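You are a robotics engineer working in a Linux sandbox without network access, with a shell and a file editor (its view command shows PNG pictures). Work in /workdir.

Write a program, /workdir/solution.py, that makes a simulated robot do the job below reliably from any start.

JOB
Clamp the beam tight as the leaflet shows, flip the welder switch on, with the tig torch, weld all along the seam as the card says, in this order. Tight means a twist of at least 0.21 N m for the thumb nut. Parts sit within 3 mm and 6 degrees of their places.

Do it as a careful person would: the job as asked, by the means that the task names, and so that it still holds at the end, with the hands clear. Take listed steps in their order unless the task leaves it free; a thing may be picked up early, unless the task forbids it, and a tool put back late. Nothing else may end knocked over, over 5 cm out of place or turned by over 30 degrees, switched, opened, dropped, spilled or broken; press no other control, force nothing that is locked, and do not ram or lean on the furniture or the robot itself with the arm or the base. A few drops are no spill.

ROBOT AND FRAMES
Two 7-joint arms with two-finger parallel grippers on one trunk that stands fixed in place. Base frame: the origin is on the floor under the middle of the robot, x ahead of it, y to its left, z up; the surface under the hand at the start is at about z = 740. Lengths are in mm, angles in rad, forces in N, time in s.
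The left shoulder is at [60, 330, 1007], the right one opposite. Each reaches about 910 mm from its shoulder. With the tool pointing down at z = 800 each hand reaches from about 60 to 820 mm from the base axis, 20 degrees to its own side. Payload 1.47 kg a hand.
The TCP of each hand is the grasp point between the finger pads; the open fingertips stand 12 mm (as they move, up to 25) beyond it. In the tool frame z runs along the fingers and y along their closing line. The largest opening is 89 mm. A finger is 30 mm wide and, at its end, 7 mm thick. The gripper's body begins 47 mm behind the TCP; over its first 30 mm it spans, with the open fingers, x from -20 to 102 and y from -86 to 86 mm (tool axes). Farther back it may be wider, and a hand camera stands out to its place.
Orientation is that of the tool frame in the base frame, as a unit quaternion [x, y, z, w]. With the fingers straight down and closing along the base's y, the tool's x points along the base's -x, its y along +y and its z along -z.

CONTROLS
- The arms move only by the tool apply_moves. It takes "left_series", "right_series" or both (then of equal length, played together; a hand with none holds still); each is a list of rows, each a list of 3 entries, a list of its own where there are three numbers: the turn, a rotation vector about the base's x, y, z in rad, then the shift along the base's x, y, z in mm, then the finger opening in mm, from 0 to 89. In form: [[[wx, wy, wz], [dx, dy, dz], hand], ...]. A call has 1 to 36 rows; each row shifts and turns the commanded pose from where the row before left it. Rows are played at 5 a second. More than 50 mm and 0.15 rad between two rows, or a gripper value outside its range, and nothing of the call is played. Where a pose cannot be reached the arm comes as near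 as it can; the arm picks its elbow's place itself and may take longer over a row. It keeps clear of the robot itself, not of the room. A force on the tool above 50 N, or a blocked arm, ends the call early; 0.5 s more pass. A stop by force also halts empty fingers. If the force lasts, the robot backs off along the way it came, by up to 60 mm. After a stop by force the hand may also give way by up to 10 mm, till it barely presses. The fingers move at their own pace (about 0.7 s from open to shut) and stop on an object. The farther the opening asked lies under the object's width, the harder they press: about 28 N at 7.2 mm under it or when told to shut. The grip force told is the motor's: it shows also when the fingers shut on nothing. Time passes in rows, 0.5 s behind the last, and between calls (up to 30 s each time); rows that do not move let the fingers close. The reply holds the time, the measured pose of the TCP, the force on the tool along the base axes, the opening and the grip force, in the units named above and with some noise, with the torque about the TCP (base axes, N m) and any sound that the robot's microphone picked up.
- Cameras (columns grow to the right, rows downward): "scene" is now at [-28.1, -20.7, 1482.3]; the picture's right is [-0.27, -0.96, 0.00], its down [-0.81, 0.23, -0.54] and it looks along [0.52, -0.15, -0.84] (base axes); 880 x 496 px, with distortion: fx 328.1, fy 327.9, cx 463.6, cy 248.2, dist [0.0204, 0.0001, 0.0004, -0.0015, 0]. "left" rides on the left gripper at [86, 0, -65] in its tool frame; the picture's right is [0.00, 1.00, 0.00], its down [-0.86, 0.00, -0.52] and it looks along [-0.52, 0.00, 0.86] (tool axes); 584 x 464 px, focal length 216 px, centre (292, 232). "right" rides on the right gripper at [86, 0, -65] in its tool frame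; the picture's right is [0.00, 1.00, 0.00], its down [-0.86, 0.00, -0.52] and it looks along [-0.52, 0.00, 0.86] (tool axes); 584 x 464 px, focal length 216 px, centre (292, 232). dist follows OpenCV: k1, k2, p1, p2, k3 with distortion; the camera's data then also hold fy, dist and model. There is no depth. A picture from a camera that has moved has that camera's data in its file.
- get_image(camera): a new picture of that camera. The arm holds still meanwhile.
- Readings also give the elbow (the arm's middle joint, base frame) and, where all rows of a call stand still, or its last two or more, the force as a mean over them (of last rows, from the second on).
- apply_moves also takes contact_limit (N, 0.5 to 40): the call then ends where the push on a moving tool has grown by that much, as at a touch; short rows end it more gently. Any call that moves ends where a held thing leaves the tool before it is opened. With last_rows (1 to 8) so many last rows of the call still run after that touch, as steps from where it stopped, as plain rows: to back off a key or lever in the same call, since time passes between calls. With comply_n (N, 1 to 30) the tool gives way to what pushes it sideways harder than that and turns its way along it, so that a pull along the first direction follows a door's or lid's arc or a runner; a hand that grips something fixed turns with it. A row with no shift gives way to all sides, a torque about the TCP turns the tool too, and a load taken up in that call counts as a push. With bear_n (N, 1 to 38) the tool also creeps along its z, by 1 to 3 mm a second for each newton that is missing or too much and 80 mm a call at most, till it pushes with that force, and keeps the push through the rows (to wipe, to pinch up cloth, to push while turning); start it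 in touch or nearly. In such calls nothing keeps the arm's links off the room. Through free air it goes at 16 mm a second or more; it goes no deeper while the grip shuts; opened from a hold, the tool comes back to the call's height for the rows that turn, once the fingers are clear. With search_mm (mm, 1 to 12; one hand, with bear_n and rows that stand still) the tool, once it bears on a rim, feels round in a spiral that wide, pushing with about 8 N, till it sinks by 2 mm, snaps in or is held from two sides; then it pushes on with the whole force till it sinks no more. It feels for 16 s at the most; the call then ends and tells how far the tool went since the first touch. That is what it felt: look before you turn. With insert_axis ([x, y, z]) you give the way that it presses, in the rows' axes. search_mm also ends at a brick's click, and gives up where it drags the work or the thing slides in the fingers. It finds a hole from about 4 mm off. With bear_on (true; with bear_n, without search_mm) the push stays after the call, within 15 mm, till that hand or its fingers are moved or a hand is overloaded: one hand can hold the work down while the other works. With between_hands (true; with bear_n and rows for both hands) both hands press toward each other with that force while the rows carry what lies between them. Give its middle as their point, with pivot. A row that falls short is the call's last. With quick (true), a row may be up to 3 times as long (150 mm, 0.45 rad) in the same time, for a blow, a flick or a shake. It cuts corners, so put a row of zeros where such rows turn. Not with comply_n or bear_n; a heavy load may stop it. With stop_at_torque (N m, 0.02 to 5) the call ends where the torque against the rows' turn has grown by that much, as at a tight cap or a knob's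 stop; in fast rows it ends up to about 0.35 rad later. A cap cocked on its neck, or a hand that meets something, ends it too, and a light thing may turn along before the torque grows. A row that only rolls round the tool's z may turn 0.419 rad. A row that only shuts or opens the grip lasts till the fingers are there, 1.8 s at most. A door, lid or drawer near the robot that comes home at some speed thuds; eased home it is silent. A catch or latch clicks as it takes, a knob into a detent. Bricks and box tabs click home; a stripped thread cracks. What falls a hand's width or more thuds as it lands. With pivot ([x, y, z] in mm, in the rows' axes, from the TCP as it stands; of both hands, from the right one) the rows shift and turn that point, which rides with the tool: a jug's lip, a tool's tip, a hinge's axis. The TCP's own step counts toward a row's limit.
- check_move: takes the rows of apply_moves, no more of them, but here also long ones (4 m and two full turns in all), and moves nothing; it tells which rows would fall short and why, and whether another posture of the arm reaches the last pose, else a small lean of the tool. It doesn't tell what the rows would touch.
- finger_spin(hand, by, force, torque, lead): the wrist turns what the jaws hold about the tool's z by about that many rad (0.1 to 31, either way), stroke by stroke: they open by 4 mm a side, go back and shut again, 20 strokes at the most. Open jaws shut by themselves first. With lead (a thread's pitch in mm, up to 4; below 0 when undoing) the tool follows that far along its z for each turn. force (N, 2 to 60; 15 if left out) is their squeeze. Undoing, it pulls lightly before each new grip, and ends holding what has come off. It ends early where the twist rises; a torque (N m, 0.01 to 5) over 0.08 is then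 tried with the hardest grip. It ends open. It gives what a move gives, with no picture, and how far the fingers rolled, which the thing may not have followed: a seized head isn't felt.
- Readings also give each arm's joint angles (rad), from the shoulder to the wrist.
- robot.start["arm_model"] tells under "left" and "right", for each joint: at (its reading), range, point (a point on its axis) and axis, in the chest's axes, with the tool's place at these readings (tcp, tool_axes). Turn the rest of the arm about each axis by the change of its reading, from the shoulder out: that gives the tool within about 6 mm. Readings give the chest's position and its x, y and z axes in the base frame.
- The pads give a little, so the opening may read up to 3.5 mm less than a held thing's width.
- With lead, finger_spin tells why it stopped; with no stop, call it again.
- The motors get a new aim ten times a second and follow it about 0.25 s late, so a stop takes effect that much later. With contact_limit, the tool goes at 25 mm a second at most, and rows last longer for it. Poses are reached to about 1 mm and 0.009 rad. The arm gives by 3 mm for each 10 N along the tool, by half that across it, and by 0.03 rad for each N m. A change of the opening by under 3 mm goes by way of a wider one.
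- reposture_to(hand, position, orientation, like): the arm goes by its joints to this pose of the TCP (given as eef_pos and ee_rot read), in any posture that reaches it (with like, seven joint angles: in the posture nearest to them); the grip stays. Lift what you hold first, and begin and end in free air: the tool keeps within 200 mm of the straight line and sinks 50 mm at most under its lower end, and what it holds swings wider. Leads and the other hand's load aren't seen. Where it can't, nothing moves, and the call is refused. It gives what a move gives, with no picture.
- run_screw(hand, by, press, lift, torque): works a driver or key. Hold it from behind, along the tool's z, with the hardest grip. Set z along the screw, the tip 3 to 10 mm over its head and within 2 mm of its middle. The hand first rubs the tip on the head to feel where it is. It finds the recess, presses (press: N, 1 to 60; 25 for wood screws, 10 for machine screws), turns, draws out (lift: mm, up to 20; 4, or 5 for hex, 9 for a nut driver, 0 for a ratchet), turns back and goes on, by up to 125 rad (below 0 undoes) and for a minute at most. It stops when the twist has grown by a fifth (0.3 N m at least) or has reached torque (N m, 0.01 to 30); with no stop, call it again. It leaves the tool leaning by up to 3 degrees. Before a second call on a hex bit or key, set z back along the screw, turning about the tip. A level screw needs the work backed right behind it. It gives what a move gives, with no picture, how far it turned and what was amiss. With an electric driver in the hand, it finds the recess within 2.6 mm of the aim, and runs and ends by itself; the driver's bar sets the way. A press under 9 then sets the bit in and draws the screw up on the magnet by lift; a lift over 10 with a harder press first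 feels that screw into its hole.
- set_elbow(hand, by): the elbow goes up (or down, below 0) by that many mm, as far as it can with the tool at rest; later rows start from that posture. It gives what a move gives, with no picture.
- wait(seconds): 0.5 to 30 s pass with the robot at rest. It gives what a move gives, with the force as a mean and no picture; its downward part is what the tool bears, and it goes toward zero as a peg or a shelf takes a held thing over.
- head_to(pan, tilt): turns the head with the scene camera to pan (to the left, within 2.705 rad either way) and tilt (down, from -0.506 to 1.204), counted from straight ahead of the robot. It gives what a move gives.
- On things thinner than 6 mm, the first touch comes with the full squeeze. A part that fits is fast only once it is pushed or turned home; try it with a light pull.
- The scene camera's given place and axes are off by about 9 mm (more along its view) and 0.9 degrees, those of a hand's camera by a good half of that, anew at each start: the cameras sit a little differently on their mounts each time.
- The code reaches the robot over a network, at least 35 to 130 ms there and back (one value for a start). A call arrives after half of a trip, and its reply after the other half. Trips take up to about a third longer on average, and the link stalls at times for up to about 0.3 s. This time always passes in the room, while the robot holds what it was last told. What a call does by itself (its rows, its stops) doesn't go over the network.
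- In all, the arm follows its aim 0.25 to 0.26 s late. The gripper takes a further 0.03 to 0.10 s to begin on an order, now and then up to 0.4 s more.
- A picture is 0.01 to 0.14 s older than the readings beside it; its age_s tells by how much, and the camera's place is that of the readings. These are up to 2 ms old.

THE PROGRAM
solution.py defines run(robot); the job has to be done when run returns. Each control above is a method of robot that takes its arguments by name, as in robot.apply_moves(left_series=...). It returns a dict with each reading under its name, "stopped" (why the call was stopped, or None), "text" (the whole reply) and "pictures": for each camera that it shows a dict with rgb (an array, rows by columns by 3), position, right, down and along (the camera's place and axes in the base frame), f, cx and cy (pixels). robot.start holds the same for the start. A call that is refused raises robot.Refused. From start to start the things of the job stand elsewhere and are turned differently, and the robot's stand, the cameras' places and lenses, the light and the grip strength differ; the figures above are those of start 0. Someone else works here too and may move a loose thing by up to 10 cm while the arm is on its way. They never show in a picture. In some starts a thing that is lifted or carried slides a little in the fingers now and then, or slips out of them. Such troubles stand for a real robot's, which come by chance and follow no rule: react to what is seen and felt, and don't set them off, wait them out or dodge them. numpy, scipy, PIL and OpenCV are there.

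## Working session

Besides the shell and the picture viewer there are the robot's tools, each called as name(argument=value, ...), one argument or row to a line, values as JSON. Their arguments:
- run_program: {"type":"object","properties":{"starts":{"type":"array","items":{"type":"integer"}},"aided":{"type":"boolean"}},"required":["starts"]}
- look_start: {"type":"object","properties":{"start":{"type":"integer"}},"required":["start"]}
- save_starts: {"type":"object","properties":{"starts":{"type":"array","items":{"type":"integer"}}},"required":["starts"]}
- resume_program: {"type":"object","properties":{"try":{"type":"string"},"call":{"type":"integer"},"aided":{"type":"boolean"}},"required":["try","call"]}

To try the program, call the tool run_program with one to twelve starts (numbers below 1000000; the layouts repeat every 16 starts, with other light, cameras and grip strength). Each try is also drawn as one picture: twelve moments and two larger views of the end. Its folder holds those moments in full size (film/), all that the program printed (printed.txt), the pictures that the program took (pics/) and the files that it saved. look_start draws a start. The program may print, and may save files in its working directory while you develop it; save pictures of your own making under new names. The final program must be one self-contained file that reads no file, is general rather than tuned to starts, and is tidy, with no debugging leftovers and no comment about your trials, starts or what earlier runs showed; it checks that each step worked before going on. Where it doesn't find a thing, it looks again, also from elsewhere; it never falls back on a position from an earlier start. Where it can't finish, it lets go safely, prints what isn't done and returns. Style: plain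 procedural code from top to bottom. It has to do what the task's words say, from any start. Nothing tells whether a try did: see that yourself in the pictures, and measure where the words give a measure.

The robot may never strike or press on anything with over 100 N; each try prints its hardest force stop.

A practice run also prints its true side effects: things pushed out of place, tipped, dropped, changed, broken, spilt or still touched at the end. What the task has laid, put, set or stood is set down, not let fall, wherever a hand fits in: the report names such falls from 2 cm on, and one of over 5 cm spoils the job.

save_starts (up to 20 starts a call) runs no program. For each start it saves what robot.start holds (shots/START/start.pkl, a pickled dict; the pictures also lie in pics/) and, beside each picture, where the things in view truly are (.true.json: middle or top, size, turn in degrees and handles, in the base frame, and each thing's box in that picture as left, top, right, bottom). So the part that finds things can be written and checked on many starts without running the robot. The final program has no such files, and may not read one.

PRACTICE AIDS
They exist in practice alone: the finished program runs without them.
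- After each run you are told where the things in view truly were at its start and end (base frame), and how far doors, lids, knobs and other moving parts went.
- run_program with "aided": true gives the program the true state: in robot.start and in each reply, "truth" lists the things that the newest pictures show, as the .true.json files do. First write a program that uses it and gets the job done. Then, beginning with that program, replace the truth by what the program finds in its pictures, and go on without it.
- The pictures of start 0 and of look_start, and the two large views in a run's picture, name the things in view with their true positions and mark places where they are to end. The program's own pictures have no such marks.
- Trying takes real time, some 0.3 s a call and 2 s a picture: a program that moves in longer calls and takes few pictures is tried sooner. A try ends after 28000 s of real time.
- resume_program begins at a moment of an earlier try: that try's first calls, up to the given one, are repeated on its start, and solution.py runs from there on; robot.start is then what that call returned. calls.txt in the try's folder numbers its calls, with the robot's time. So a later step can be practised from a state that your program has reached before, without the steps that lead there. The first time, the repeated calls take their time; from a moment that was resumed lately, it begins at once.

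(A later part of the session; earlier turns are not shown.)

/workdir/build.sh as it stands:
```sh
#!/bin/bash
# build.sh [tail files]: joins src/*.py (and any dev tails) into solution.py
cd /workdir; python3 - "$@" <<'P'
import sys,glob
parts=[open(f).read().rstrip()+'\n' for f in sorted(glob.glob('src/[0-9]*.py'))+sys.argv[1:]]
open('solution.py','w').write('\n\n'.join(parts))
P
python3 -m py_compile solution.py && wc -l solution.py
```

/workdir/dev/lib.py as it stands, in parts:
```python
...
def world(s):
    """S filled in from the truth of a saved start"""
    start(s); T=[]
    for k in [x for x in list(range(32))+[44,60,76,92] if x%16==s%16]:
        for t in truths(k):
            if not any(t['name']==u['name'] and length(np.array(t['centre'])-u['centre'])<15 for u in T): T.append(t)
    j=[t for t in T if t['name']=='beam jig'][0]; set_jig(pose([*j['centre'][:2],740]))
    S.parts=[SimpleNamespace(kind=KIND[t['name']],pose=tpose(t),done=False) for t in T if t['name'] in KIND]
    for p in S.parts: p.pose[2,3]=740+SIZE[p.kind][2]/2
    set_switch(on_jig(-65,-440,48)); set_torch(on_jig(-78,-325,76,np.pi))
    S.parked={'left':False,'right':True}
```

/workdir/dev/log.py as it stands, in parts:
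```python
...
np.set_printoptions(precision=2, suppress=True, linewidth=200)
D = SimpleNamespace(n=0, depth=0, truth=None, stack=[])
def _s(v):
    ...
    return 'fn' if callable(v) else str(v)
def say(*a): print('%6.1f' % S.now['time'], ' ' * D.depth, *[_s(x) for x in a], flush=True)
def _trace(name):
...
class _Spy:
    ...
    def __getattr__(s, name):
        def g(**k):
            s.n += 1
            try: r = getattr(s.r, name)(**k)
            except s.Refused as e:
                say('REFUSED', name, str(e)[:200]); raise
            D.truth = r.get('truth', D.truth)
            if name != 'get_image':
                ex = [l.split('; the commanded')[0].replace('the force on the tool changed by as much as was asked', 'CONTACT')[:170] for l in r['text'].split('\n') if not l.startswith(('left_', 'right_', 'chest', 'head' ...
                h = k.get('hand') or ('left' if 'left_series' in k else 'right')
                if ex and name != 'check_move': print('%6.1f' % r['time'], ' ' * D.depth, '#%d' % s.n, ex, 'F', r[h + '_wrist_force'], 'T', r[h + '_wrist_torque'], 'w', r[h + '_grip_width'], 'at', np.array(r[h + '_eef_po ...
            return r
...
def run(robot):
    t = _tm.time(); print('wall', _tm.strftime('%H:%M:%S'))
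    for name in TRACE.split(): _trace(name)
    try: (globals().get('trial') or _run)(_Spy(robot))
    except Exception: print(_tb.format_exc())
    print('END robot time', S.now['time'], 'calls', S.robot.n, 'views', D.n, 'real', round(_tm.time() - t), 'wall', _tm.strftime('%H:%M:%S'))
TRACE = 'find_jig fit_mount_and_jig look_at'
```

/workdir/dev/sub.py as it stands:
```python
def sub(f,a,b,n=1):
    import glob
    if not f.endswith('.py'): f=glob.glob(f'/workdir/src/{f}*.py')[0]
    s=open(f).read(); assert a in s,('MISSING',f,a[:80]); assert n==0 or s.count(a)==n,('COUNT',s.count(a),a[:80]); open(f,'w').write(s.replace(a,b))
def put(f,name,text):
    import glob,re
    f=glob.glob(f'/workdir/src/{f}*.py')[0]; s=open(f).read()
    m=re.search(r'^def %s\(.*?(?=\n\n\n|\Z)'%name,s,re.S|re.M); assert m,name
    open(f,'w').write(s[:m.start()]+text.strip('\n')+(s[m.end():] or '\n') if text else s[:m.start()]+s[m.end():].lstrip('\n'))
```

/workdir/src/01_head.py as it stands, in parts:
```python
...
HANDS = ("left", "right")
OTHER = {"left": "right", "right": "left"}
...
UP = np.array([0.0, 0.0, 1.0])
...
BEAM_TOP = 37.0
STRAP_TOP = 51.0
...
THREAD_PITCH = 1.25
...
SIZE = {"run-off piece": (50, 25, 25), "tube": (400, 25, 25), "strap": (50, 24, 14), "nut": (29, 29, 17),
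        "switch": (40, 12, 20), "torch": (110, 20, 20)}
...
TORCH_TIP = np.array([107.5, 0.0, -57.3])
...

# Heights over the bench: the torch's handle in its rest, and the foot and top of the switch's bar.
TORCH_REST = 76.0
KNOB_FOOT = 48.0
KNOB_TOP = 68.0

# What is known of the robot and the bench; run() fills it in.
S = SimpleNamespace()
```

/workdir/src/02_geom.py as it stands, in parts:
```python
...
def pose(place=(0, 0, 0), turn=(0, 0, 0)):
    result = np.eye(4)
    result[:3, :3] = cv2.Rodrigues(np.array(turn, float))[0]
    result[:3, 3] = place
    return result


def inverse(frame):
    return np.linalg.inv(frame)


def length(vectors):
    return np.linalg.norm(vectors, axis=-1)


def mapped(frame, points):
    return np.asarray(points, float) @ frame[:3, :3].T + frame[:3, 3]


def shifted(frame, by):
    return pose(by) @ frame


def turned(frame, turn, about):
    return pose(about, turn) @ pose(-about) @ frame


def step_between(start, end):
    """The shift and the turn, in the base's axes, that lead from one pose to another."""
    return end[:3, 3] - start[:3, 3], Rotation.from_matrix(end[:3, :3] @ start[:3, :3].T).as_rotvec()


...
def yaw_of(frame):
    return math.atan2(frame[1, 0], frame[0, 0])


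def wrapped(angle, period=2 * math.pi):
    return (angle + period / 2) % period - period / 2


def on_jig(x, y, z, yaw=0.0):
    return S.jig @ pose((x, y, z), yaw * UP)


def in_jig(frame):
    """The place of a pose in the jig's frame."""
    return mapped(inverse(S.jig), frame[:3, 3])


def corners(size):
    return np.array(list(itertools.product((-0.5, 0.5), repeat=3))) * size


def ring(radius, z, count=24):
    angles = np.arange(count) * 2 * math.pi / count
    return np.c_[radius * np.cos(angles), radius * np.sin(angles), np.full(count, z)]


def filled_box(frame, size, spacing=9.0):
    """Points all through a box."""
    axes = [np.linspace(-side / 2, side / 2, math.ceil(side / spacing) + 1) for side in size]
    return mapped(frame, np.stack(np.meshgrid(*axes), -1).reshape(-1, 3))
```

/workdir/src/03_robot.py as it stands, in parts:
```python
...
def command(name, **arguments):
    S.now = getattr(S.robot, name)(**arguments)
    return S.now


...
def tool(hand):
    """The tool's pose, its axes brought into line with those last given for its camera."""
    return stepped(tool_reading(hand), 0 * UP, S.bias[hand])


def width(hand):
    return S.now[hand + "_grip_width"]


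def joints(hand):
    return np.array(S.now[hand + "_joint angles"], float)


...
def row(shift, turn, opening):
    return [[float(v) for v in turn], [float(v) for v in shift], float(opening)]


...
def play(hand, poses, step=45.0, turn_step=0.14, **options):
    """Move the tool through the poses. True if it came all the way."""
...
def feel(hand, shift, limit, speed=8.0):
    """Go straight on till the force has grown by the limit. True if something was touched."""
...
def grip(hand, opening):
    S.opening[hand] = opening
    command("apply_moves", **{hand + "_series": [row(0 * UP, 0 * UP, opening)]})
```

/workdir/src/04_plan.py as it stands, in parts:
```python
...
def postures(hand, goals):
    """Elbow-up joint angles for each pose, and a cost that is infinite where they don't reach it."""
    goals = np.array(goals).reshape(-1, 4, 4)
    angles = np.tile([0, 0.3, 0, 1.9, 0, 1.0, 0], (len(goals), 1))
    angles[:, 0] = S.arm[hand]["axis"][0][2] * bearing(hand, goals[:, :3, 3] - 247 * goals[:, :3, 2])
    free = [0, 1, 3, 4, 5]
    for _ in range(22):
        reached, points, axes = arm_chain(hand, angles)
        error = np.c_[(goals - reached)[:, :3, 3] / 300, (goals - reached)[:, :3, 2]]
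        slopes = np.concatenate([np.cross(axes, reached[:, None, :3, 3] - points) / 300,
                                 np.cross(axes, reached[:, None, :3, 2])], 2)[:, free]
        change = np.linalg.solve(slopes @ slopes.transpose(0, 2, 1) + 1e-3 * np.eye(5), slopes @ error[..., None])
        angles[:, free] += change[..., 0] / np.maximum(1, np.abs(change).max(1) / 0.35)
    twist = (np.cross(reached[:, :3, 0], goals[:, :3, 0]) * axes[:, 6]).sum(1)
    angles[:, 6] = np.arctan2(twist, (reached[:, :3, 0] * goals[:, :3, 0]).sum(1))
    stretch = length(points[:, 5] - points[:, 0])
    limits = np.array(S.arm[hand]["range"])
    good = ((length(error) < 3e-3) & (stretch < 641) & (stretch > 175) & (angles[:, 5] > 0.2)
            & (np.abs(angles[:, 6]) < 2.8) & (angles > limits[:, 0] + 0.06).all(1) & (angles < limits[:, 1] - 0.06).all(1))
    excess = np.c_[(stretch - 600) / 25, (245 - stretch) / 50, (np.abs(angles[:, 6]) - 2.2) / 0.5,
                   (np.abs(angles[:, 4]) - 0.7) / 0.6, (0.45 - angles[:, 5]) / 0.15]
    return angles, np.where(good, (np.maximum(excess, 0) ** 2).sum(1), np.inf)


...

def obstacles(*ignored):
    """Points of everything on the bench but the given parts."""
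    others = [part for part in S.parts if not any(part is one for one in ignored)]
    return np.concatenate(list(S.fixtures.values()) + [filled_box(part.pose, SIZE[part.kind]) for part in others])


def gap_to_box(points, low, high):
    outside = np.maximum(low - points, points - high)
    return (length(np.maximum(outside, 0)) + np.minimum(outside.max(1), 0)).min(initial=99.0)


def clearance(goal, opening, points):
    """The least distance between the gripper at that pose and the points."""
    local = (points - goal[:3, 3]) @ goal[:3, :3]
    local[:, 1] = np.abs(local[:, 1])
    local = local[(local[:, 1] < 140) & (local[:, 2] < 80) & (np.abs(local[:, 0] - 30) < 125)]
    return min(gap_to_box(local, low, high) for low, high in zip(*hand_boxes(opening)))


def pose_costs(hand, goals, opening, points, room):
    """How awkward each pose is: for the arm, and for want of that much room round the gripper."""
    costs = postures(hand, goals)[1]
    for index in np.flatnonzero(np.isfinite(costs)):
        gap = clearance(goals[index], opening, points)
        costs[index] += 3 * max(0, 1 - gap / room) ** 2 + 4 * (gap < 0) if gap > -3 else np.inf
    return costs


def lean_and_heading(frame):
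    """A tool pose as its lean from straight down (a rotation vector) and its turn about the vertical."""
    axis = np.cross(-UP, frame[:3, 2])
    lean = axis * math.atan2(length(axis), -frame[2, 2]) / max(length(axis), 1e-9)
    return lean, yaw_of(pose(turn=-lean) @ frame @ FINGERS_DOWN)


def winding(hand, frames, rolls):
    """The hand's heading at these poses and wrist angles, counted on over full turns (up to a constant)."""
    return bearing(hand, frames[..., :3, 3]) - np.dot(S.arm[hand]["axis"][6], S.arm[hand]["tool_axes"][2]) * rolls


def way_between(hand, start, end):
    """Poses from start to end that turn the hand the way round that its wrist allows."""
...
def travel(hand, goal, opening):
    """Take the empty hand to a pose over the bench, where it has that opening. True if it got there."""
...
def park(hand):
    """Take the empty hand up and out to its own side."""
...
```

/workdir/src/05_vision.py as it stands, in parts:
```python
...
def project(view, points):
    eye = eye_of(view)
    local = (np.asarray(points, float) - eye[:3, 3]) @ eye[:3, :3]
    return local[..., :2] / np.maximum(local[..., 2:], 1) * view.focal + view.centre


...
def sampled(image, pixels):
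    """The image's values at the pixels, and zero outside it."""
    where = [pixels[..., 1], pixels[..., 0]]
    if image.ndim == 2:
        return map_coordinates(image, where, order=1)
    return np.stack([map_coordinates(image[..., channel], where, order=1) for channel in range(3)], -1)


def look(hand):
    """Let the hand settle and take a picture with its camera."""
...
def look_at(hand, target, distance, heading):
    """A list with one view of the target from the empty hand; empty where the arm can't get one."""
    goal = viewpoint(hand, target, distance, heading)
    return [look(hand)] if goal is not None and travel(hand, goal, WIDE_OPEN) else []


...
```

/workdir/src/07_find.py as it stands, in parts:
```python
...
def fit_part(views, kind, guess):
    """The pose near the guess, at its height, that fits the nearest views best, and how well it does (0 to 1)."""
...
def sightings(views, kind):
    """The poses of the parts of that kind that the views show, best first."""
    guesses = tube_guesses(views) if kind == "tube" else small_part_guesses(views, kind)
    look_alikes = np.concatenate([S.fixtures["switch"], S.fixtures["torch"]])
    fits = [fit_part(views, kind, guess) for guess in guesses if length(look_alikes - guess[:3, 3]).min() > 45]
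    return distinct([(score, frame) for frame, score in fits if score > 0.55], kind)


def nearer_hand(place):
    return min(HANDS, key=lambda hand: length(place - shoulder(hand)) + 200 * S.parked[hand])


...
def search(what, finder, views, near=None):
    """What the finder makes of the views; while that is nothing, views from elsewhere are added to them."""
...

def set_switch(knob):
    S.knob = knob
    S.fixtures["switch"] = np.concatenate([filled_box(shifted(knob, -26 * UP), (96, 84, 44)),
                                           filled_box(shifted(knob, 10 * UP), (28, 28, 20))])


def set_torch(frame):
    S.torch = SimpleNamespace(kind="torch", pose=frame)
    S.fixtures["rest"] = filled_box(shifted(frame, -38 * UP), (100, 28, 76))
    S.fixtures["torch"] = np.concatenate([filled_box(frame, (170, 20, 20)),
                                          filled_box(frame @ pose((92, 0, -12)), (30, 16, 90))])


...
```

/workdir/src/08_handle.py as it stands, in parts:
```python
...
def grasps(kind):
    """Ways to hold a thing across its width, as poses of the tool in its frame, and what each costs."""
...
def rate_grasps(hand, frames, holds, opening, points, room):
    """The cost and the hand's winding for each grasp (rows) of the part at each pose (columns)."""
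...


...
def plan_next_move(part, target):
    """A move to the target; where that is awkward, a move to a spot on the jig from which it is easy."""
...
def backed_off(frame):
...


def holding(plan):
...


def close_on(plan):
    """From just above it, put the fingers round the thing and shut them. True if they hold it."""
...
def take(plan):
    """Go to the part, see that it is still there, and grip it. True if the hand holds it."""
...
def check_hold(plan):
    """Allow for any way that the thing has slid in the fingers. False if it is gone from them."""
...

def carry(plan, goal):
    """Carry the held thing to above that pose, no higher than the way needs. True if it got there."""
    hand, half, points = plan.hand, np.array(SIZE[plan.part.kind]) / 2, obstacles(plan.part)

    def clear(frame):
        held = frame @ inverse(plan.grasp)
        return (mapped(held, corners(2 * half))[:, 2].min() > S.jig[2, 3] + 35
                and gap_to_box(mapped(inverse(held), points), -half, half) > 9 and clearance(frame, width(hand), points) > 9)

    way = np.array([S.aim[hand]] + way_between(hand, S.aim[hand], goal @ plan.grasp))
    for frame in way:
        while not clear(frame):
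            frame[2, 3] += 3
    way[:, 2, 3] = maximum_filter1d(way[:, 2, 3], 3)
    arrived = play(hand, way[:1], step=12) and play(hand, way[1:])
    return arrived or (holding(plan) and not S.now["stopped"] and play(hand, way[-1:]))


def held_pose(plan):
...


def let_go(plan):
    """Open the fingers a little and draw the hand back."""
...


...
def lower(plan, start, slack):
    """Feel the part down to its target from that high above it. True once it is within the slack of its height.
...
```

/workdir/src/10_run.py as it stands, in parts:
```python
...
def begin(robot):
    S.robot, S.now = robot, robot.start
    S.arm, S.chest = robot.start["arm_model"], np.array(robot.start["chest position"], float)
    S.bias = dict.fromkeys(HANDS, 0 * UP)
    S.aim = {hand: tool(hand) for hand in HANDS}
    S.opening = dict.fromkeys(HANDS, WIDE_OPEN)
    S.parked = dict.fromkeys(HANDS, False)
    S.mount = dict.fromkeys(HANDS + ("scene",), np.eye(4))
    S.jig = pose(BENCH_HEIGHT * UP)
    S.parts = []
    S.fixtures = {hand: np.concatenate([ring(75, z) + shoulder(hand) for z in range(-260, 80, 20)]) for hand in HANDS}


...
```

```bash
cd /workdir/dev && python3 - <<'E'
from sub import *
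put('04','obstacles','''
def body(kind):
    """The boxes that a thing fills, each as its middle and its size."""
    if kind == "torch":
        return np.array([[(0, 0, 0), (170, 20, 20)], [(94, 0, -12), (32, 16, 91)]], float)
    return np.array([[(0, 0, 0), SIZE[kind]]], float)


def points_of(part):
    return np.concatenate([filled_box(part.pose @ pose(middle), size) for middle, size in body(part.kind)])


def obstacles(ignored=None):
    """Points of everything on the bench but the given part."""
    return np.concatenate(list(S.fixtures.values()) + [points_of(part) for part in S.parts if part is not ignored])
''')
sub('04','''def pose_costs(''','''def room_round(kind, frame, points):
    """The least distance between a thing at that pose and the points."""
    local = mapped(inverse(frame), points)
    return min(gap_to_box(local, middle - size / 2, middle + size / 2) for middle, size in body(kind))


def pose_costs(''')
sub('04','return angles, np.where(good, (np.maximum(excess, 0) ** 2).sum(1), np.inf)','return angles, np.where(good, (np.maximum(excess, 0) ** 2).sum(1) + 0.02 * np.abs(angles[:, 6]), np.inf)')
sub('07','np.concatenate([S.fixtures["switch"], S.fixtures["torch"]])','np.concatenate([S.fixtures["switch box"], points_of(S.torch)])')
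put('07','set_switch','''
def set_switch(knob):
    S.switch = SimpleNamespace(kind="switch", pose=shifted(knob, SIZE["switch"][2] / 2 * UP), done=False)
    S.parts.append(S.switch)
    S.fixtures["switch box"] = filled_box(shifted(knob, -26 * UP), (96, 84, 44))
''')
put('07','set_torch','''
def set_torch(frame):
    S.torch = SimpleNamespace(kind="torch", pose=frame, done=False)
    S.parts.append(S.torch)
    S.fixtures["torch rest"] = np.concatenate([filled_box(frame @ pose((x, 0, -37)), (6, 30, 78)) for x in (-48, 48)])
''')
put('08','carry','''
def carry(plan, goal):
    """Carry the held thing to above that pose, no higher than the way needs. True if it got there."""
    hand, kind, points = plan.hand, plan.part.kind, obstacles(plan.part)

    def clear(frame):
        held = frame @ inverse(plan.grasp)
        return (mapped(held, corners(SIZE[kind]))[:, 2].min() > S.jig[2, 3] + 35
                and room_round(kind, held, points) > 9 and clearance(frame, width(hand), points) > 9)

    way = np.array([S.aim[hand]] + way_between(hand, S.aim[hand], goal @ plan.grasp))
    for frame in way:
        while not clear(frame):
            frame[2, 3] += 3
    way[:, 2, 3] = maximum_filter1d(way[:, 2, 3], 3)
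    arrived = play(hand, way[:1], step=12) and play(hand, way[1:])
    return arrived or (holding(plan) and not S.now["stopped"] and play(hand, way[-1:]))
''')
E
cat > ../src/09_finish.py <<'E'
# ---------------------------------------------------------------- the thumb nuts

def twist(hand):
    """The torque about the vertical, as a mean with the arm at rest."""
    return np.mean([command("wait", seconds=0.5)[hand + "_wrist_torque"][2] for _ in range(2)])


def turn_clockwise(hand, centre, angle, turn_step, torque, lead=0.0):
    """Turn the hand about the vertical through the centre till the torque has grown that much. Returns how far."""
    start, count = S.aim[hand], math.ceil(abs(angle) / turn_step)
    way = [shifted(turned(start, -part * UP, centre), -lead * part / (2 * math.pi) * UP)
           for part in angle * np.arange(1, count + 1) / count]
    before = winding(hand, tool(hand), joints(hand)[6])
    if play(hand, way, turn_step=turn_step + 0.005, stop_at_torque=torque):
        return angle
    rough = before - winding(hand, tool(hand), joints(hand)[6])
    return rough + wrapped(lean_and_heading(start)[1] - lean_and_heading(tool(hand))[1] - rough)


def plan_strokes(nut):
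    """The hand, grasp and first heading that give the nut the longest comfortable stroke."""
    (holds, hold_costs), step, plans = grasps("nut"), math.pi / 16, []
    frames = np.array([nut.pose @ pose(turn=-index * step * UP) for index in range(32)])
    for hand in HANDS:
        ratings = rate_grasps(hand, frames, holds, 40, obstacles(nut), 2)
        for hold, hold_cost, costs, windings in zip(holds, hold_costs, *ratings):
            goes_on = (np.maximum(costs, np.roll(costs, -1)) < 2.5) & (np.abs(windings - np.roll(windings, -1)) < 0.5)
            for first in np.flatnonzero(goes_on & ~np.roll(goes_on, 1)):
                stroke = step * np.roll(goes_on, -first).argmin()
                plans.append(SimpleNamespace(part=nut, hand=hand, grasp=hold, source=frames[first], opening=40,
                                             stroke=stroke, cost=10 / stroke + hold_cost + 0.3 * S.parked[hand]))
    if not plans:
        raise RuntimeError("a thumb nut is out of reach")
    return min(plans, key=lambda plan: plan.cost)


def tighten(nut):
    """Spin the nut down stroke by stroke, then twist it slowly till a fresh grip turns it no farther."""
    plan, centre = plan_strokes(nut), nut.pose[:3, 3]
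    hand, pace = plan.hand, 0.4 if plan.grasp[2, 2] < -0.999 else 0.14
    if not (travel(hand, backed_off(plan.source @ plan.grasp), plan.opening) and close_on(plan)):
        raise RuntimeError("a thumb nut can't be gripped")
    snug = False
    for _ in range(80):
        if snug:
            angle = turn_clockwise(hand, centre, min(plan.stroke, 1.4), 0.04, TIGHTENING_TORQUE)
        else:
            angle = turn_clockwise(hand, centre, plan.stroke, pace, 0.16, THREAD_PITCH)
        stopped = bool(S.now["stopped"])
        loaded = twist(hand) if snug else 0.0
        grip(hand, plan.opening)
        if snug and angle < 0.15 and loaded - twist(hand) > 1.25 * TIGHT:
            let_go(plan)
            return
        snug = stopped or loaded > 0.12
        sunk = min(angle * THREAD_PITCH / (2 * math.pi), in_jig(plan.source)[2] - SIZE["nut"][2] / 2 - STRAP_TOP)
        plan.source = shifted(plan.source, -sunk * UP)
        turn_clockwise(hand, centre, -angle, pace, 1.0)
        play(hand, [plan.source @ plan.grasp])
        grip(hand, 0)
        if not holding(plan):
            break
    raise RuntimeError("a thumb nut won't come tight")


def tighten_nuts():
    for nut in [part for part in S.parts if part.kind == "nut"]:
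        tighten(nut)


# ---------------------------------------------------------------- the switch

def switch_heading(view):
    """Which way the white mark on top of the switch's bar points, from the jig's x axis."""
    spokes = ring(11, SIZE["switch"][2] / 2, 120)
    blue = sampled(view.rgb[..., 2], project(view, S.switch.pose[:3, 3] + spokes))
    x, y, _ = (blue - (blue.max() + np.median(blue)) / 2).clip(0) @ spokes
    return wrapped(math.atan2(y, x) - yaw_of(S.jig))


def switch_on():
    """Turn the bar a quarter turn, so that its mark points from OFF on the left to ON on the right."""
    upright = pose(S.switch.pose[:3, 3], yaw_of(S.jig) * UP)
    plan = plan_next_move(S.switch, upright)
    hand, middle = plan.hand, plan.target
    for _ in range(4):
        if not travel(hand, backed_off(middle @ plan.grasp), 45):
            continue
        heading = switch_heading(look(hand))
        if abs(heading + math.pi / 4) < 0.15:
            return
        plan.source, plan.opening = middle @ pose(turn=heading * UP), 45
        if play(hand, [backed_off(plan.source @ plan.grasp)]) and close_on(plan):
            turn_clockwise(hand, middle[:3, 3], heading + math.pi / 4 + 0.12, 0.05, 0.3)
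            let_go(plan)
            S.switch.pose = upright
    raise RuntimeError("the switch won't turn to ON")


# ---------------------------------------------------------------- the weld

def torch_on_seam(y, height, attitude):
    """The torch's pose with its tip that high over the seam.

    Its attitude (heading, pitch, roll) is the given one at the left end and eases to upright at the right.
    """
    upright = np.array([math.pi / 2, 0, 0])
    angles = upright + (attitude - upright) * (y + SEAM_END) / (2 * SEAM_END)
    return S.jig @ pose((0.4, y, BEAM_TOP + height), Rotation.from_euler("ZYX", angles).as_rotvec()) @ pose(-TORCH_TIP)


def plan_weld():
    """The hand, grasp and attitude that take the torch from its rest all along the seam with the least strain."""
    points, (holds, hold_costs), plans = obstacles(S.torch), grasps("torch"), []
    attitudes = np.radians(list(itertools.product(range(40, 91, 10), (0, -5), range(-24, 25, 8))))
    frames = np.array([S.torch.pose] + [torch_on_seam(SEAM_END, 0, attitude) for attitude in attitudes])
    for hand in HANDS:
        costs, windings = rate_grasps(hand, frames, holds, 42, points, 8)
        costs = (costs[:, :1] + costs[:, 1:] + hold_costs[:, None] + np.abs(attitudes - [math.pi / 2, 0, 0]) @ [2, 4, 3]
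                 + 2 * S.parked[hand] + np.where(np.abs(windings[:, 1:] - windings[:, :1]) < math.pi, 0, np.inf))
        plans += [SimpleNamespace(part=S.torch, hand=hand, grasp=holds[h], source=S.torch.pose, opening=42,
                                  attitude=attitudes[a], cost=costs[h, a]) for h, a in np.argwhere(np.isfinite(costs))]
    tall = points[points[:, 2] > S.jig[2, 3] + BEAM_TOP + 3]
    for plan in sorted(plans, key=lambda plan: plan.cost):
        way = np.array([torch_on_seam(y, 0, plan.attitude) for y in np.linspace(SEAM_END, -SEAM_END, 21)])
        if pose_costs(plan.hand, way @ plan.grasp, 20, points, 8).max() < 4 and all(room_round("torch", frame, tall) > 2 for frame in way):
            return plan
    raise RuntimeError("the torch can't reach along the seam")


def run_bead(plan, start, end):
    """Touch the tip on the seam, lift it to strike the arc, follow the seam without a stop, and lift away.

    A pause between calls would be a stop, so all of it is one call. Its rows last long enough because
    the idle hand moves too, and under a contact limit no hand goes faster than 25 mm a second.
    """
    hand, idle = plan.hand, OTHER[plan.hand]
    ready = torch_on_seam(start, 7, plan.attitude)
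    if not (carry(plan, ready) and check_hold(plan) and play(hand, [ready @ plan.grasp], step=3, contact_limit=2)):
        return
    if not feel(hand, -17 * UP, 1.5, speed=2.5):
        return
    touch = in_jig(held_pose(plan) @ pose(TORCH_TIP))[2] - BEAM_TOP
    height = np.clip(ARC_LENGTH, touch + 3.5, touch + 5.7)
    count = math.ceil((start - end) / 11.75)
    way = [S.aim[hand]] + [torch_on_seam(y, height, plan.attitude) @ plan.grasp for y in np.linspace(start, end, count + 1)]
    way.append(shifted(way[-1], 25 * UP))
    stride = 25 * (start - end) / count / WELDING_SPEED
    strides = [0] + [stride if index % 4 < 2 else -stride for index in range(count)] + [0]
    command("apply_moves", contact_limit=8, last_rows=1,
            **{hand + "_series": [row(*step_between(a, b), 0) for a, b in zip(way, way[1:])],
               idle + "_series": [row(dz * UP, 0 * UP, S.opening[idle]) for dz in strides]})
    S.aim = {one: tool(one) for one in HANDS}


def put_torch_back(plan):
    plan.target = plan.source
    seated = carry(plan, plan.target) and check_hold(plan) and lower(plan, 16, 3)
    let_go(plan)
    seen, score = fit_part([look(plan.hand)], "torch", plan.target)
    if not (seated and score > 0.4 and length((seen - plan.target)[:3, 3]) < 10):
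        raise RuntimeError("the torch isn't back in its rest")
    S.torch.pose = seen


def unwelded_stretches():
    views = []
    for y in (-135, 0, 135):
        target = on_jig(0, y, BEAM_TOP)[:3, 3]
        views += look_at(nearer_hand(target), target, 170, yaw_of(S.jig) + math.pi)
    return []


def weld():
    """Weld from left to right, look the bead over, and go back to any stretch that was missed."""
    stretches = [(SEAM_END - 1.5, -SEAM_END - 0.5)]
    for _ in range(4):
        plan = plan_weld()
        if not take(plan):
            S.torch.pose = search("the torch", find_torch, [], S.torch.pose[:3, 3] + 150 * S.jig[:3, 1])
            continue
        for start, end in stretches:
            run_bead(plan, start, end)
        put_torch_back(plan)
        stretches = unwelded_stretches()
        if not stretches:
            return
    raise RuntimeError("the bead has gaps")
E
python3 - <<'E'
from sub import *
sub('01','''KNOB_TOP = 68.0
''','''
# The job's measures: torques in N m, the seam's half length, and the arc's length and speed.
TIGHT = 0.21
TIGHTENING_TORQUE = 0.42
SEAM_END = 200.0
ARC_LENGTH = 3.5
WELDING_SPEED = 5.9
''')
sub('01',"and the foot and top of the switch's bar","and the foot of the switch's bar")
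sub('10','    S.parts = []\n','    S.parts, S.held = [], None\n')
put('10','run','''
def stand_clear():
    """Set down whatever is still held, and take both hands away."""
    if S.held:
        feel(S.held.hand, -150 * UP, 5, speed=20)
        let_go(S.held)
    for hand in HANDS:
        park(hand)


def run(robot):
    begin(robot)
    steps = [("finding the things", survey), ("laying the parts in the jig", lay_in_parts),
             ("tightening the thumb nuts", tighten_nuts), ("switching the welder on", switch_on),
             ("welding the seam", weld)]
    try:
        while steps:
            steps[0][1]()
            steps.pop(0)
        print("The beam is clamped tight, the welder is on and the seam is welded.")
    except (RuntimeError, robot.Refused) as trouble:
        print(f"Stopped because {trouble}. Not done: {', '.join(name for name, _ in steps)}.")
    stand_clear()
''')
E
cat > tplan2.py <<'E'
from lib import *
for s in map(int,sys.argv[1:]):
    world(s); t=time.time()
    P={'run-off piece':[on_jig(0,y,24.5) for y in (-213.4,213.4)],'tube':[on_jig(x,0,24.5,np.pi/2) for x in (13,-12.4)],'strap':[on_jig(x,0,44) for x in (42,-42)],'nut':[on_jig(x,0,66.5) for x in (42,-42)]}
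    S.parts=[S.switch,S.torch]+[SimpleNamespace(kind=k,pose=f,done=True) for k in P for f in P[k]]
    print(s,end=': ')
    for n in S.parts[-2:]:
        p=plan_strokes(n); print(p.hand[0],'p%d'%round(np.degrees(np.arcsin(-p.grasp[0,2]))),'%.1f'%p.stroke,end=' | '); n.pose[2,3]-=7
    p=plan_next_move(S.switch,S.switch.pose); print('sw',p.hand[0],'p%d %.1f'%(round(np.degrees(np.arcsin(-p.grasp[0,2]))),p.cost),postures(p.hand,[p.target@pose(turn=a*UP)@p.grasp for a in (.8,-.9)])[1],end=' | ')
    S.parked={p.hand:False,OTHER[p.hand]:True}
    try: p=plan_weld(); print('weld',p.hand[0],'p%d %.1f'%(round(np.degrees(np.arcsin(-p.grasp[0,2]))),p.cost),np.degrees(p.attitude),end=' ')
    except RuntimeError as e: print(e)
    print('%.0fs'%(time.time()-t))
E
export OMP_NUM_THREADS=1; seq 0 15 | xargs -P 2 -n 1 sh -c 'python3 tplan2.py $0 2>&1 | tail -3'
```

```text
1: l p0 5.5 | l p0 5.3 | sw l p0 0.0 [0.04 0.  ] | weld l p0 0.0 [90.  0.  0.] 2s
0: r p0 5.5 | l p0 5.3 | sw r p0 0.7 [0.03 0.  ] | weld r p0 0.1 [90.  0.  0.] 2s
3: l p0 5.3 | l p0 5.3 | sw r p0 0.7 [0.02 0.02] | weld r p-20 2.1 [ 90.   0. -24.] 2s
2: l p0 5.3 | l p0 5.5 | sw r p0 0.7 [0.02 0.01] | weld r p0 0.1 [90.  0.  0.] 2s
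4: l p0 5.5 | l p0 5.3 | sw r p0 0.7 [0.01 0.02] | weld r p-10 0.5 [90.  0.  0.] 2s
5: l p0 5.5 | l p0 5.3 | sw r p0 0.7 [0.02 0.01] | weld r p0 0.2 [90.  0.  0.] 2s
6: l p0 5.3 | l p0 5.5 | sw r p0 0.7 [0.02 0.01] | weld r p0 0.1 [90.  0.  0.] 2s
7: r p0 5.5 | l p0 5.3 | sw r p0 0.7 [0.03 0.  ] | weld r p0 0.1 [90.  0.  0.] 2s
8: l p0 5.5 | l p0 5.5 | sw r p0 0.7 [0.03 0.01] | weld r p0 0.0 [90.  0.  0.] 2s
9: l p0 5.3 | l p0 5.5 | sw r p0 0.7 [0.02 0.01] | weld r p0 0.2 [90.  0.  0.] 2s
10: l p0 5.5 | l p0 5.3 | sw r p0 0.7 [0.02 0.01] | weld r p0 0.2 [90.  0.  0.] 2s
11: l p0 5.5 | l p0 5.5 | sw r p0 0.7 [0.02 0.02] | weld r p-20 1.1 [90. -5.  0.] 2s
12: l p30 1.2 | l p10 2.2 | sw r p0 0.7 [0.02 0.02] | weld r p-10 3.9 [ 90.   0. -24.] 1s
13: l p0 5.5 | l p0 5.5 | sw r p0 0.7 [0.03 0.01] | weld r p0 0.0 [90.  0.  0.] 2s
14: l p0 5.5 | l p0 5.5 | sw r p0 0.7 [0.02 0.01] | weld r p0 0.1 [90.  0.  0.] 2s
15: l p0 5.5 | l p0 5.5 | sw r p0 0.7 [0.03 0.01] | weld r p0 0.0 [90.  0.  0.] 2s
```

```bash
cd /workdir/dev && python3 - <<'E'
from sub import *
f='/workdir/dev/log.py'
sub(f,"D = SimpleNamespace(n=0, depth=0, truth=None, stack=[])","D = SimpleNamespace(n=0, depth=0, truth=None, stack=[], log=None, rec=None)")
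sub(f,"*[_s(x) for x in a], flush=True)","*[_s(x) for x in a], flush=True, file=D.log)")
sub(f,"else ()), flush=True)","else ()), flush=True, file=D.log)")
sub(f,"""            if name != 'get_image':
""","""            if name != 'get_image':
                hp = getattr(S, 'held', None)
                _pk.dump(dict(n=s.n, name=name, k=k, stack=list(D.stack), held=hp and (hp.part.kind, hp.hand, hp.grasp), aim=dict(S.aim), r={x: y for x, y in r.items() if x not in ('pictures', 'text')}), D.rec); D.rec.flush()
""")
sub(f,"    t = _tm.time(); print('wall', _tm.strftime('%H:%M:%S'))\n","    t = _tm.time(); D.log = open('log.txt', 'w'); D.rec = open('rec.pkl', 'wb')\n")
sub(f,"TRACE = 'find_jig fit_mount_and_jig look_at'","TRACE = 'fit_mount_and_jig find_switch find_torch find_pair find_again plan_next_move take close_on fit_in_hand check_hold carry lower seat lies_home plan_strokes tighten turn_clockwise twist switch_heading plan_weld run_bead put_torch_back unwelded_stretches'")
E
cd .. && ./build.sh dev/log.py
```

```text
1460 solution.py
```

run_program(
  starts=[0,6,12,1],
  aided=true,
)

```text
start 0: the program ran to its end; ended at 1321 s after 990 calls; force stops 0; side effects: none; picture: runs/012_start0/film.png
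truly, at the start (base frame, mm): long box tube middle [343.0, -246.0, 752.0], turned -88.0 degrees; run-off piece middle [309.0, 51.0, 752.0], turned -35.0 degrees; clamp strap middle [584.0, 103.0, 747.0], turned -168.0 degrees; long box tube middle [416.0, -294.0, 752.0], turned 89.0 degrees; run-off piece middle [616.0, 285.0, 752.0], turned -124.0 degrees; clamp strap middle [355.0, 271.0, 747.0], turned 71.0 degrees; thumb nut middle [346.0, 121.0, 748.0], turned 21.0 degrees; thumb nut middle [496.0, 119.0, 748.0], turned 22.0 degrees; welder switch middle [450.0, -660.0, 791.0], turned to 0.0 degrees (shut 0.0, open 90.0); tig torch middle [424.0, -545.0, 804.0], turned 0.0 degrees; beam jig middle [515.0, -220.0, 772.0], turned -90.0 degrees
truly, at the end (base frame, mm): long box tube middle [528.0, -219.0, 764.0], turned -90.0 degrees; run-off piece middle [514.0, -433.0, 764.0], turned 0.0 degrees; clamp strap middle [556.0, -219.0, 784.0], turned 90.0 degrees; long box tube middle [502.0, -220.0, 764.0], turned 90.0 degrees; run-off piece middle [515.0, -6.0, 764.0], turned -180.0 degrees; clamp strap middle [474.0, -220.0, 784.0], turned 90.0 degrees; thumb nut middle [473.0, -220.0, 807.0], turned 19.0 degrees; thumb nut middle [557.0, -220.0, 799.0], turned -31.0 degrees; welder switch middle [450.0, -660.0, 791.0], turned to 0.0 degrees (shut 0.0, open 90.0); tig torch middle [424.0, -545.0, 804.0], turned 0.0 degrees; beam jig middle [515.0, -220.0, 772.0], turned -90.0 degrees; brass bush middle [420.0, 680.0, 747.0], turned -90.0 degrees
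truly, parts that move: welder switch turns from 0 (shut) to 90 (open) degrees: 0 at the start, 0 to 0 on the way, 0 at the end
Stopped because a thumb nut won't come tight. Not done: tightening the thumb nuts, switching the welder on, welding the seam.
END robot time 1320.9 calls 990 views 63 real 3192 wall 16:17:46

start 6: the program ran to its end; ended at 263 s after 186 calls; force stops 0; side effects: none; picture: runs/012_start6/film.png
truly, at the start (base frame, mm): long box tube middle [271.0, -44.0, 752.0], turned -96.0 degrees; run-off piece middle [541.0, 369.0, 752.0], turned -83.0 degrees; clamp strap middle [368.0, 301.0, 747.0], turned 137.0 degrees; long box tube middle [344.0, -2.0, 752.0], turned -93.0 degrees; run-off piece middle [345.0, 442.0, 752.0], turned 108.0 degrees; clamp strap middle [538.0, 294.0, 747.0], turned -39.0 degrees; thumb nut middle [344.0, 365.0, 748.0], turned -80.0 degrees; thumb nut middle [443.0, 377.0, 748.0], turned 73.0 degrees; welder switch middle [400.0, -460.0, 791.0], turned to 0.0 degrees (shut 0.0, open 90.0); tig torch middle [374.0, -345.0, 804.0], turned 0.0 degrees; beam jig middle [465.0, -20.0, 772.0], turned -90.0 degrees
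truly, at the end (base frame, mm): long box tube middle [271.0, -44.0, 752.0], turned -96.0 degrees; run-off piece middle [466.0, -234.0, 764.0], turned -180.0 degrees; clamp strap middle [368.0, 301.0, 747.0], turned 137.0 degrees; long box tube middle [344.0, -2.0, 752.0], turned -93.0 degrees; run-off piece middle [466.0, 194.0, 764.0], turned -180.0 degrees; clamp strap middle [538.0, 294.0, 747.0], turned -39.0 degrees; thumb nut middle [344.0, 365.0, 748.0], turned -80.0 degrees; thumb nut middle [443.0, 377.0, 748.0], turned 73.0 degrees; welder switch middle [400.0, -460.0, 791.0], turned to 0.0 degrees (shut 0.0, open 90.0); tig torch middle [374.0, -345.0, 804.0], turned 0.0 degrees; beam jig middle [465.0, -20.0, 772.0], turned -90.0 degrees; lock cap middle [305.0, 840.0, 748.0], turned -90.0 degrees; brass bush middle [370.0, 880.0, 747.0], turned -90.0 degrees; end plate middle [450.0, 845.0, 766.0], turned 0.0 degrees
truly, parts that move: welder switch turns from 0 (shut) to 90 (open) degrees: 0 at the start, 0 to 0 on the way, 0 at the end
Stopped because a tube won't go into its place. Not done: laying the parts in the jig, tightening the thumb nuts, switching the welder on, welding the seam.
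END robot time 263.2 calls 186 views 45 real 440 wall 15:31:55

start 12: the program ran to its end; ended at 247 s after 172 calls; force stops 0; side effects: none; picture: runs/012_start12/film.png
truly, at the start (base frame, mm): long box tube middle [588.0, -12.0, 752.0], turned 88.0 degrees; run-off piece middle [878.0, 197.0, 752.0], turned -51.0 degrees; clamp strap middle [698.0, 325.0, 747.0], turned -79.0 degrees; long box tube middle [648.0, 27.0, 752.0], turned -89.0 degrees; run-off piece middle [563.0, 380.0, 752.0], turned 138.0 degrees; clamp strap middle [580.0, 233.0, 747.0], turned -136.0 degrees; thumb nut middle [770.0, 317.0, 748.0], turned 113.0 degrees; thumb nut middle [617.0, 482.0, 748.0], turned 53.0 degrees; welder switch middle [700.0, -410.0, 791.0], turned to 0.0 degrees (shut 0.0, open 90.0); tig torch middle [674.0, -295.0, 804.0], turned 0.0 degrees; beam jig middle [765.0, 30.0, 772.0], turned -90.0 degrees
truly, at the end (base frame, mm): long box tube middle [588.0, -12.0, 752.0], turned 88.0 degrees; run-off piece middle [765.0, 244.0, 764.0], turned 0.0 degrees; clamp strap middle [698.0, 325.0, 747.0], turned -79.0 degrees; long box tube middle [778.0, 31.0, 764.0], turned -90.0 degrees; run-off piece middle [764.0, -184.0, 764.0], turned 0.0 degrees; clamp strap middle [580.0, 233.0, 747.0], turned -136.0 degrees; thumb nut middle [770.0, 317.0, 748.0], turned 113.0 degrees; thumb nut middle [617.0, 482.0, 748.0], turned 53.0 degrees; welder switch middle [700.0, -410.0, 791.0], turned to 0.0 degrees (shut 0.0, open 90.0); tig torch middle [674.0, -295.0, 804.0], turned 0.0 degrees; beam jig middle [765.0, 30.0, 772.0], turned -90.0 degrees
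truly, parts that move: welder switch turns from 0 (shut) to 90 (open) degrees: 0 at the start, 0 to 0 on the way, 0 at the end
Stopped because a tube is out of reach. Not done: laying the parts in the jig, tightening the thumb nuts, switching the welder on, welding the seam.
END robot time 247.1 calls 172 views 32 real 422 wall 15:31:37

start 1: the program ran to its end; ended at 142 s after 88 calls; force stops 0; side effects: none; picture: runs/012_start1/film.png
truly, at the start (base frame, mm): long box tube middle [273.0, 175.0, 752.0], turned -91.0 degrees; run-off piece middle [352.0, 465.0, 752.0], turned -64.0 degrees; clamp strap middle [344.0, 576.0, 747.0], turned -122.0 degrees; long box tube middle [331.0, 206.0, 752.0], turned -87.0 degrees; run-off piece middle [307.0, 691.0, 752.0], turned 109.0 degrees; clamp strap middle [582.0, 717.0, 747.0], turned -119.0 degrees; thumb nut middle [457.0, 540.0, 748.0], turned -122.0 degrees; thumb nut middle [617.0, 469.0, 748.0], turned 167.0 degrees; welder switch middle [400.0, -210.0, 791.0], turned to 0.0 degrees (shut 0.0, open 90.0); tig torch middle [374.0, -95.0, 804.0], turned 0.0 degrees; beam jig middle [465.0, 230.0, 772.0], turned -90.0 degrees; tig lead middle [625.0, -126.0, 755.0]
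truly, at the end (base frame, mm): long box tube middle [273.0, 175.0, 752.0], turned -91.0 degrees; run-off piece middle [352.0, 465.0, 752.0], turned -64.0 degrees; clamp strap middle [344.0, 576.0, 747.0], turned -122.0 degrees; long box tube middle [331.0, 206.0, 752.0], turned -87.0 degrees; run-off piece middle [307.0, 691.0, 752.0], turned 109.0 degrees; clamp strap middle [582.0, 717.0, 747.0], turned -119.0 degrees; thumb nut middle [457.0, 540.0, 748.0], turned -122.0 degrees; thumb nut middle [617.0, 469.0, 748.0], turned 167.0 degrees; welder switch middle [400.0, -210.0, 791.0], turned to 0.0 degrees (shut 0.0, open 90.0); tig torch middle [374.0, -95.0, 804.0], turned 0.0 degrees; beam jig middle [465.0, 230.0, 772.0], turned -90.0 degrees
truly, parts that move: welder switch turns from 0 (shut) to 90 (open) degrees: 0 at the start, 0 to 0 on the way, 0 at the end
Stopped because the second run-off piece can't be found. Not done: finding the things, laying the parts in the jig, tightening the thumb nuts, switching the welder on, welding the seam.
END robot time 142.2 calls 88 views 23 real 234 wall 15:28:29
```

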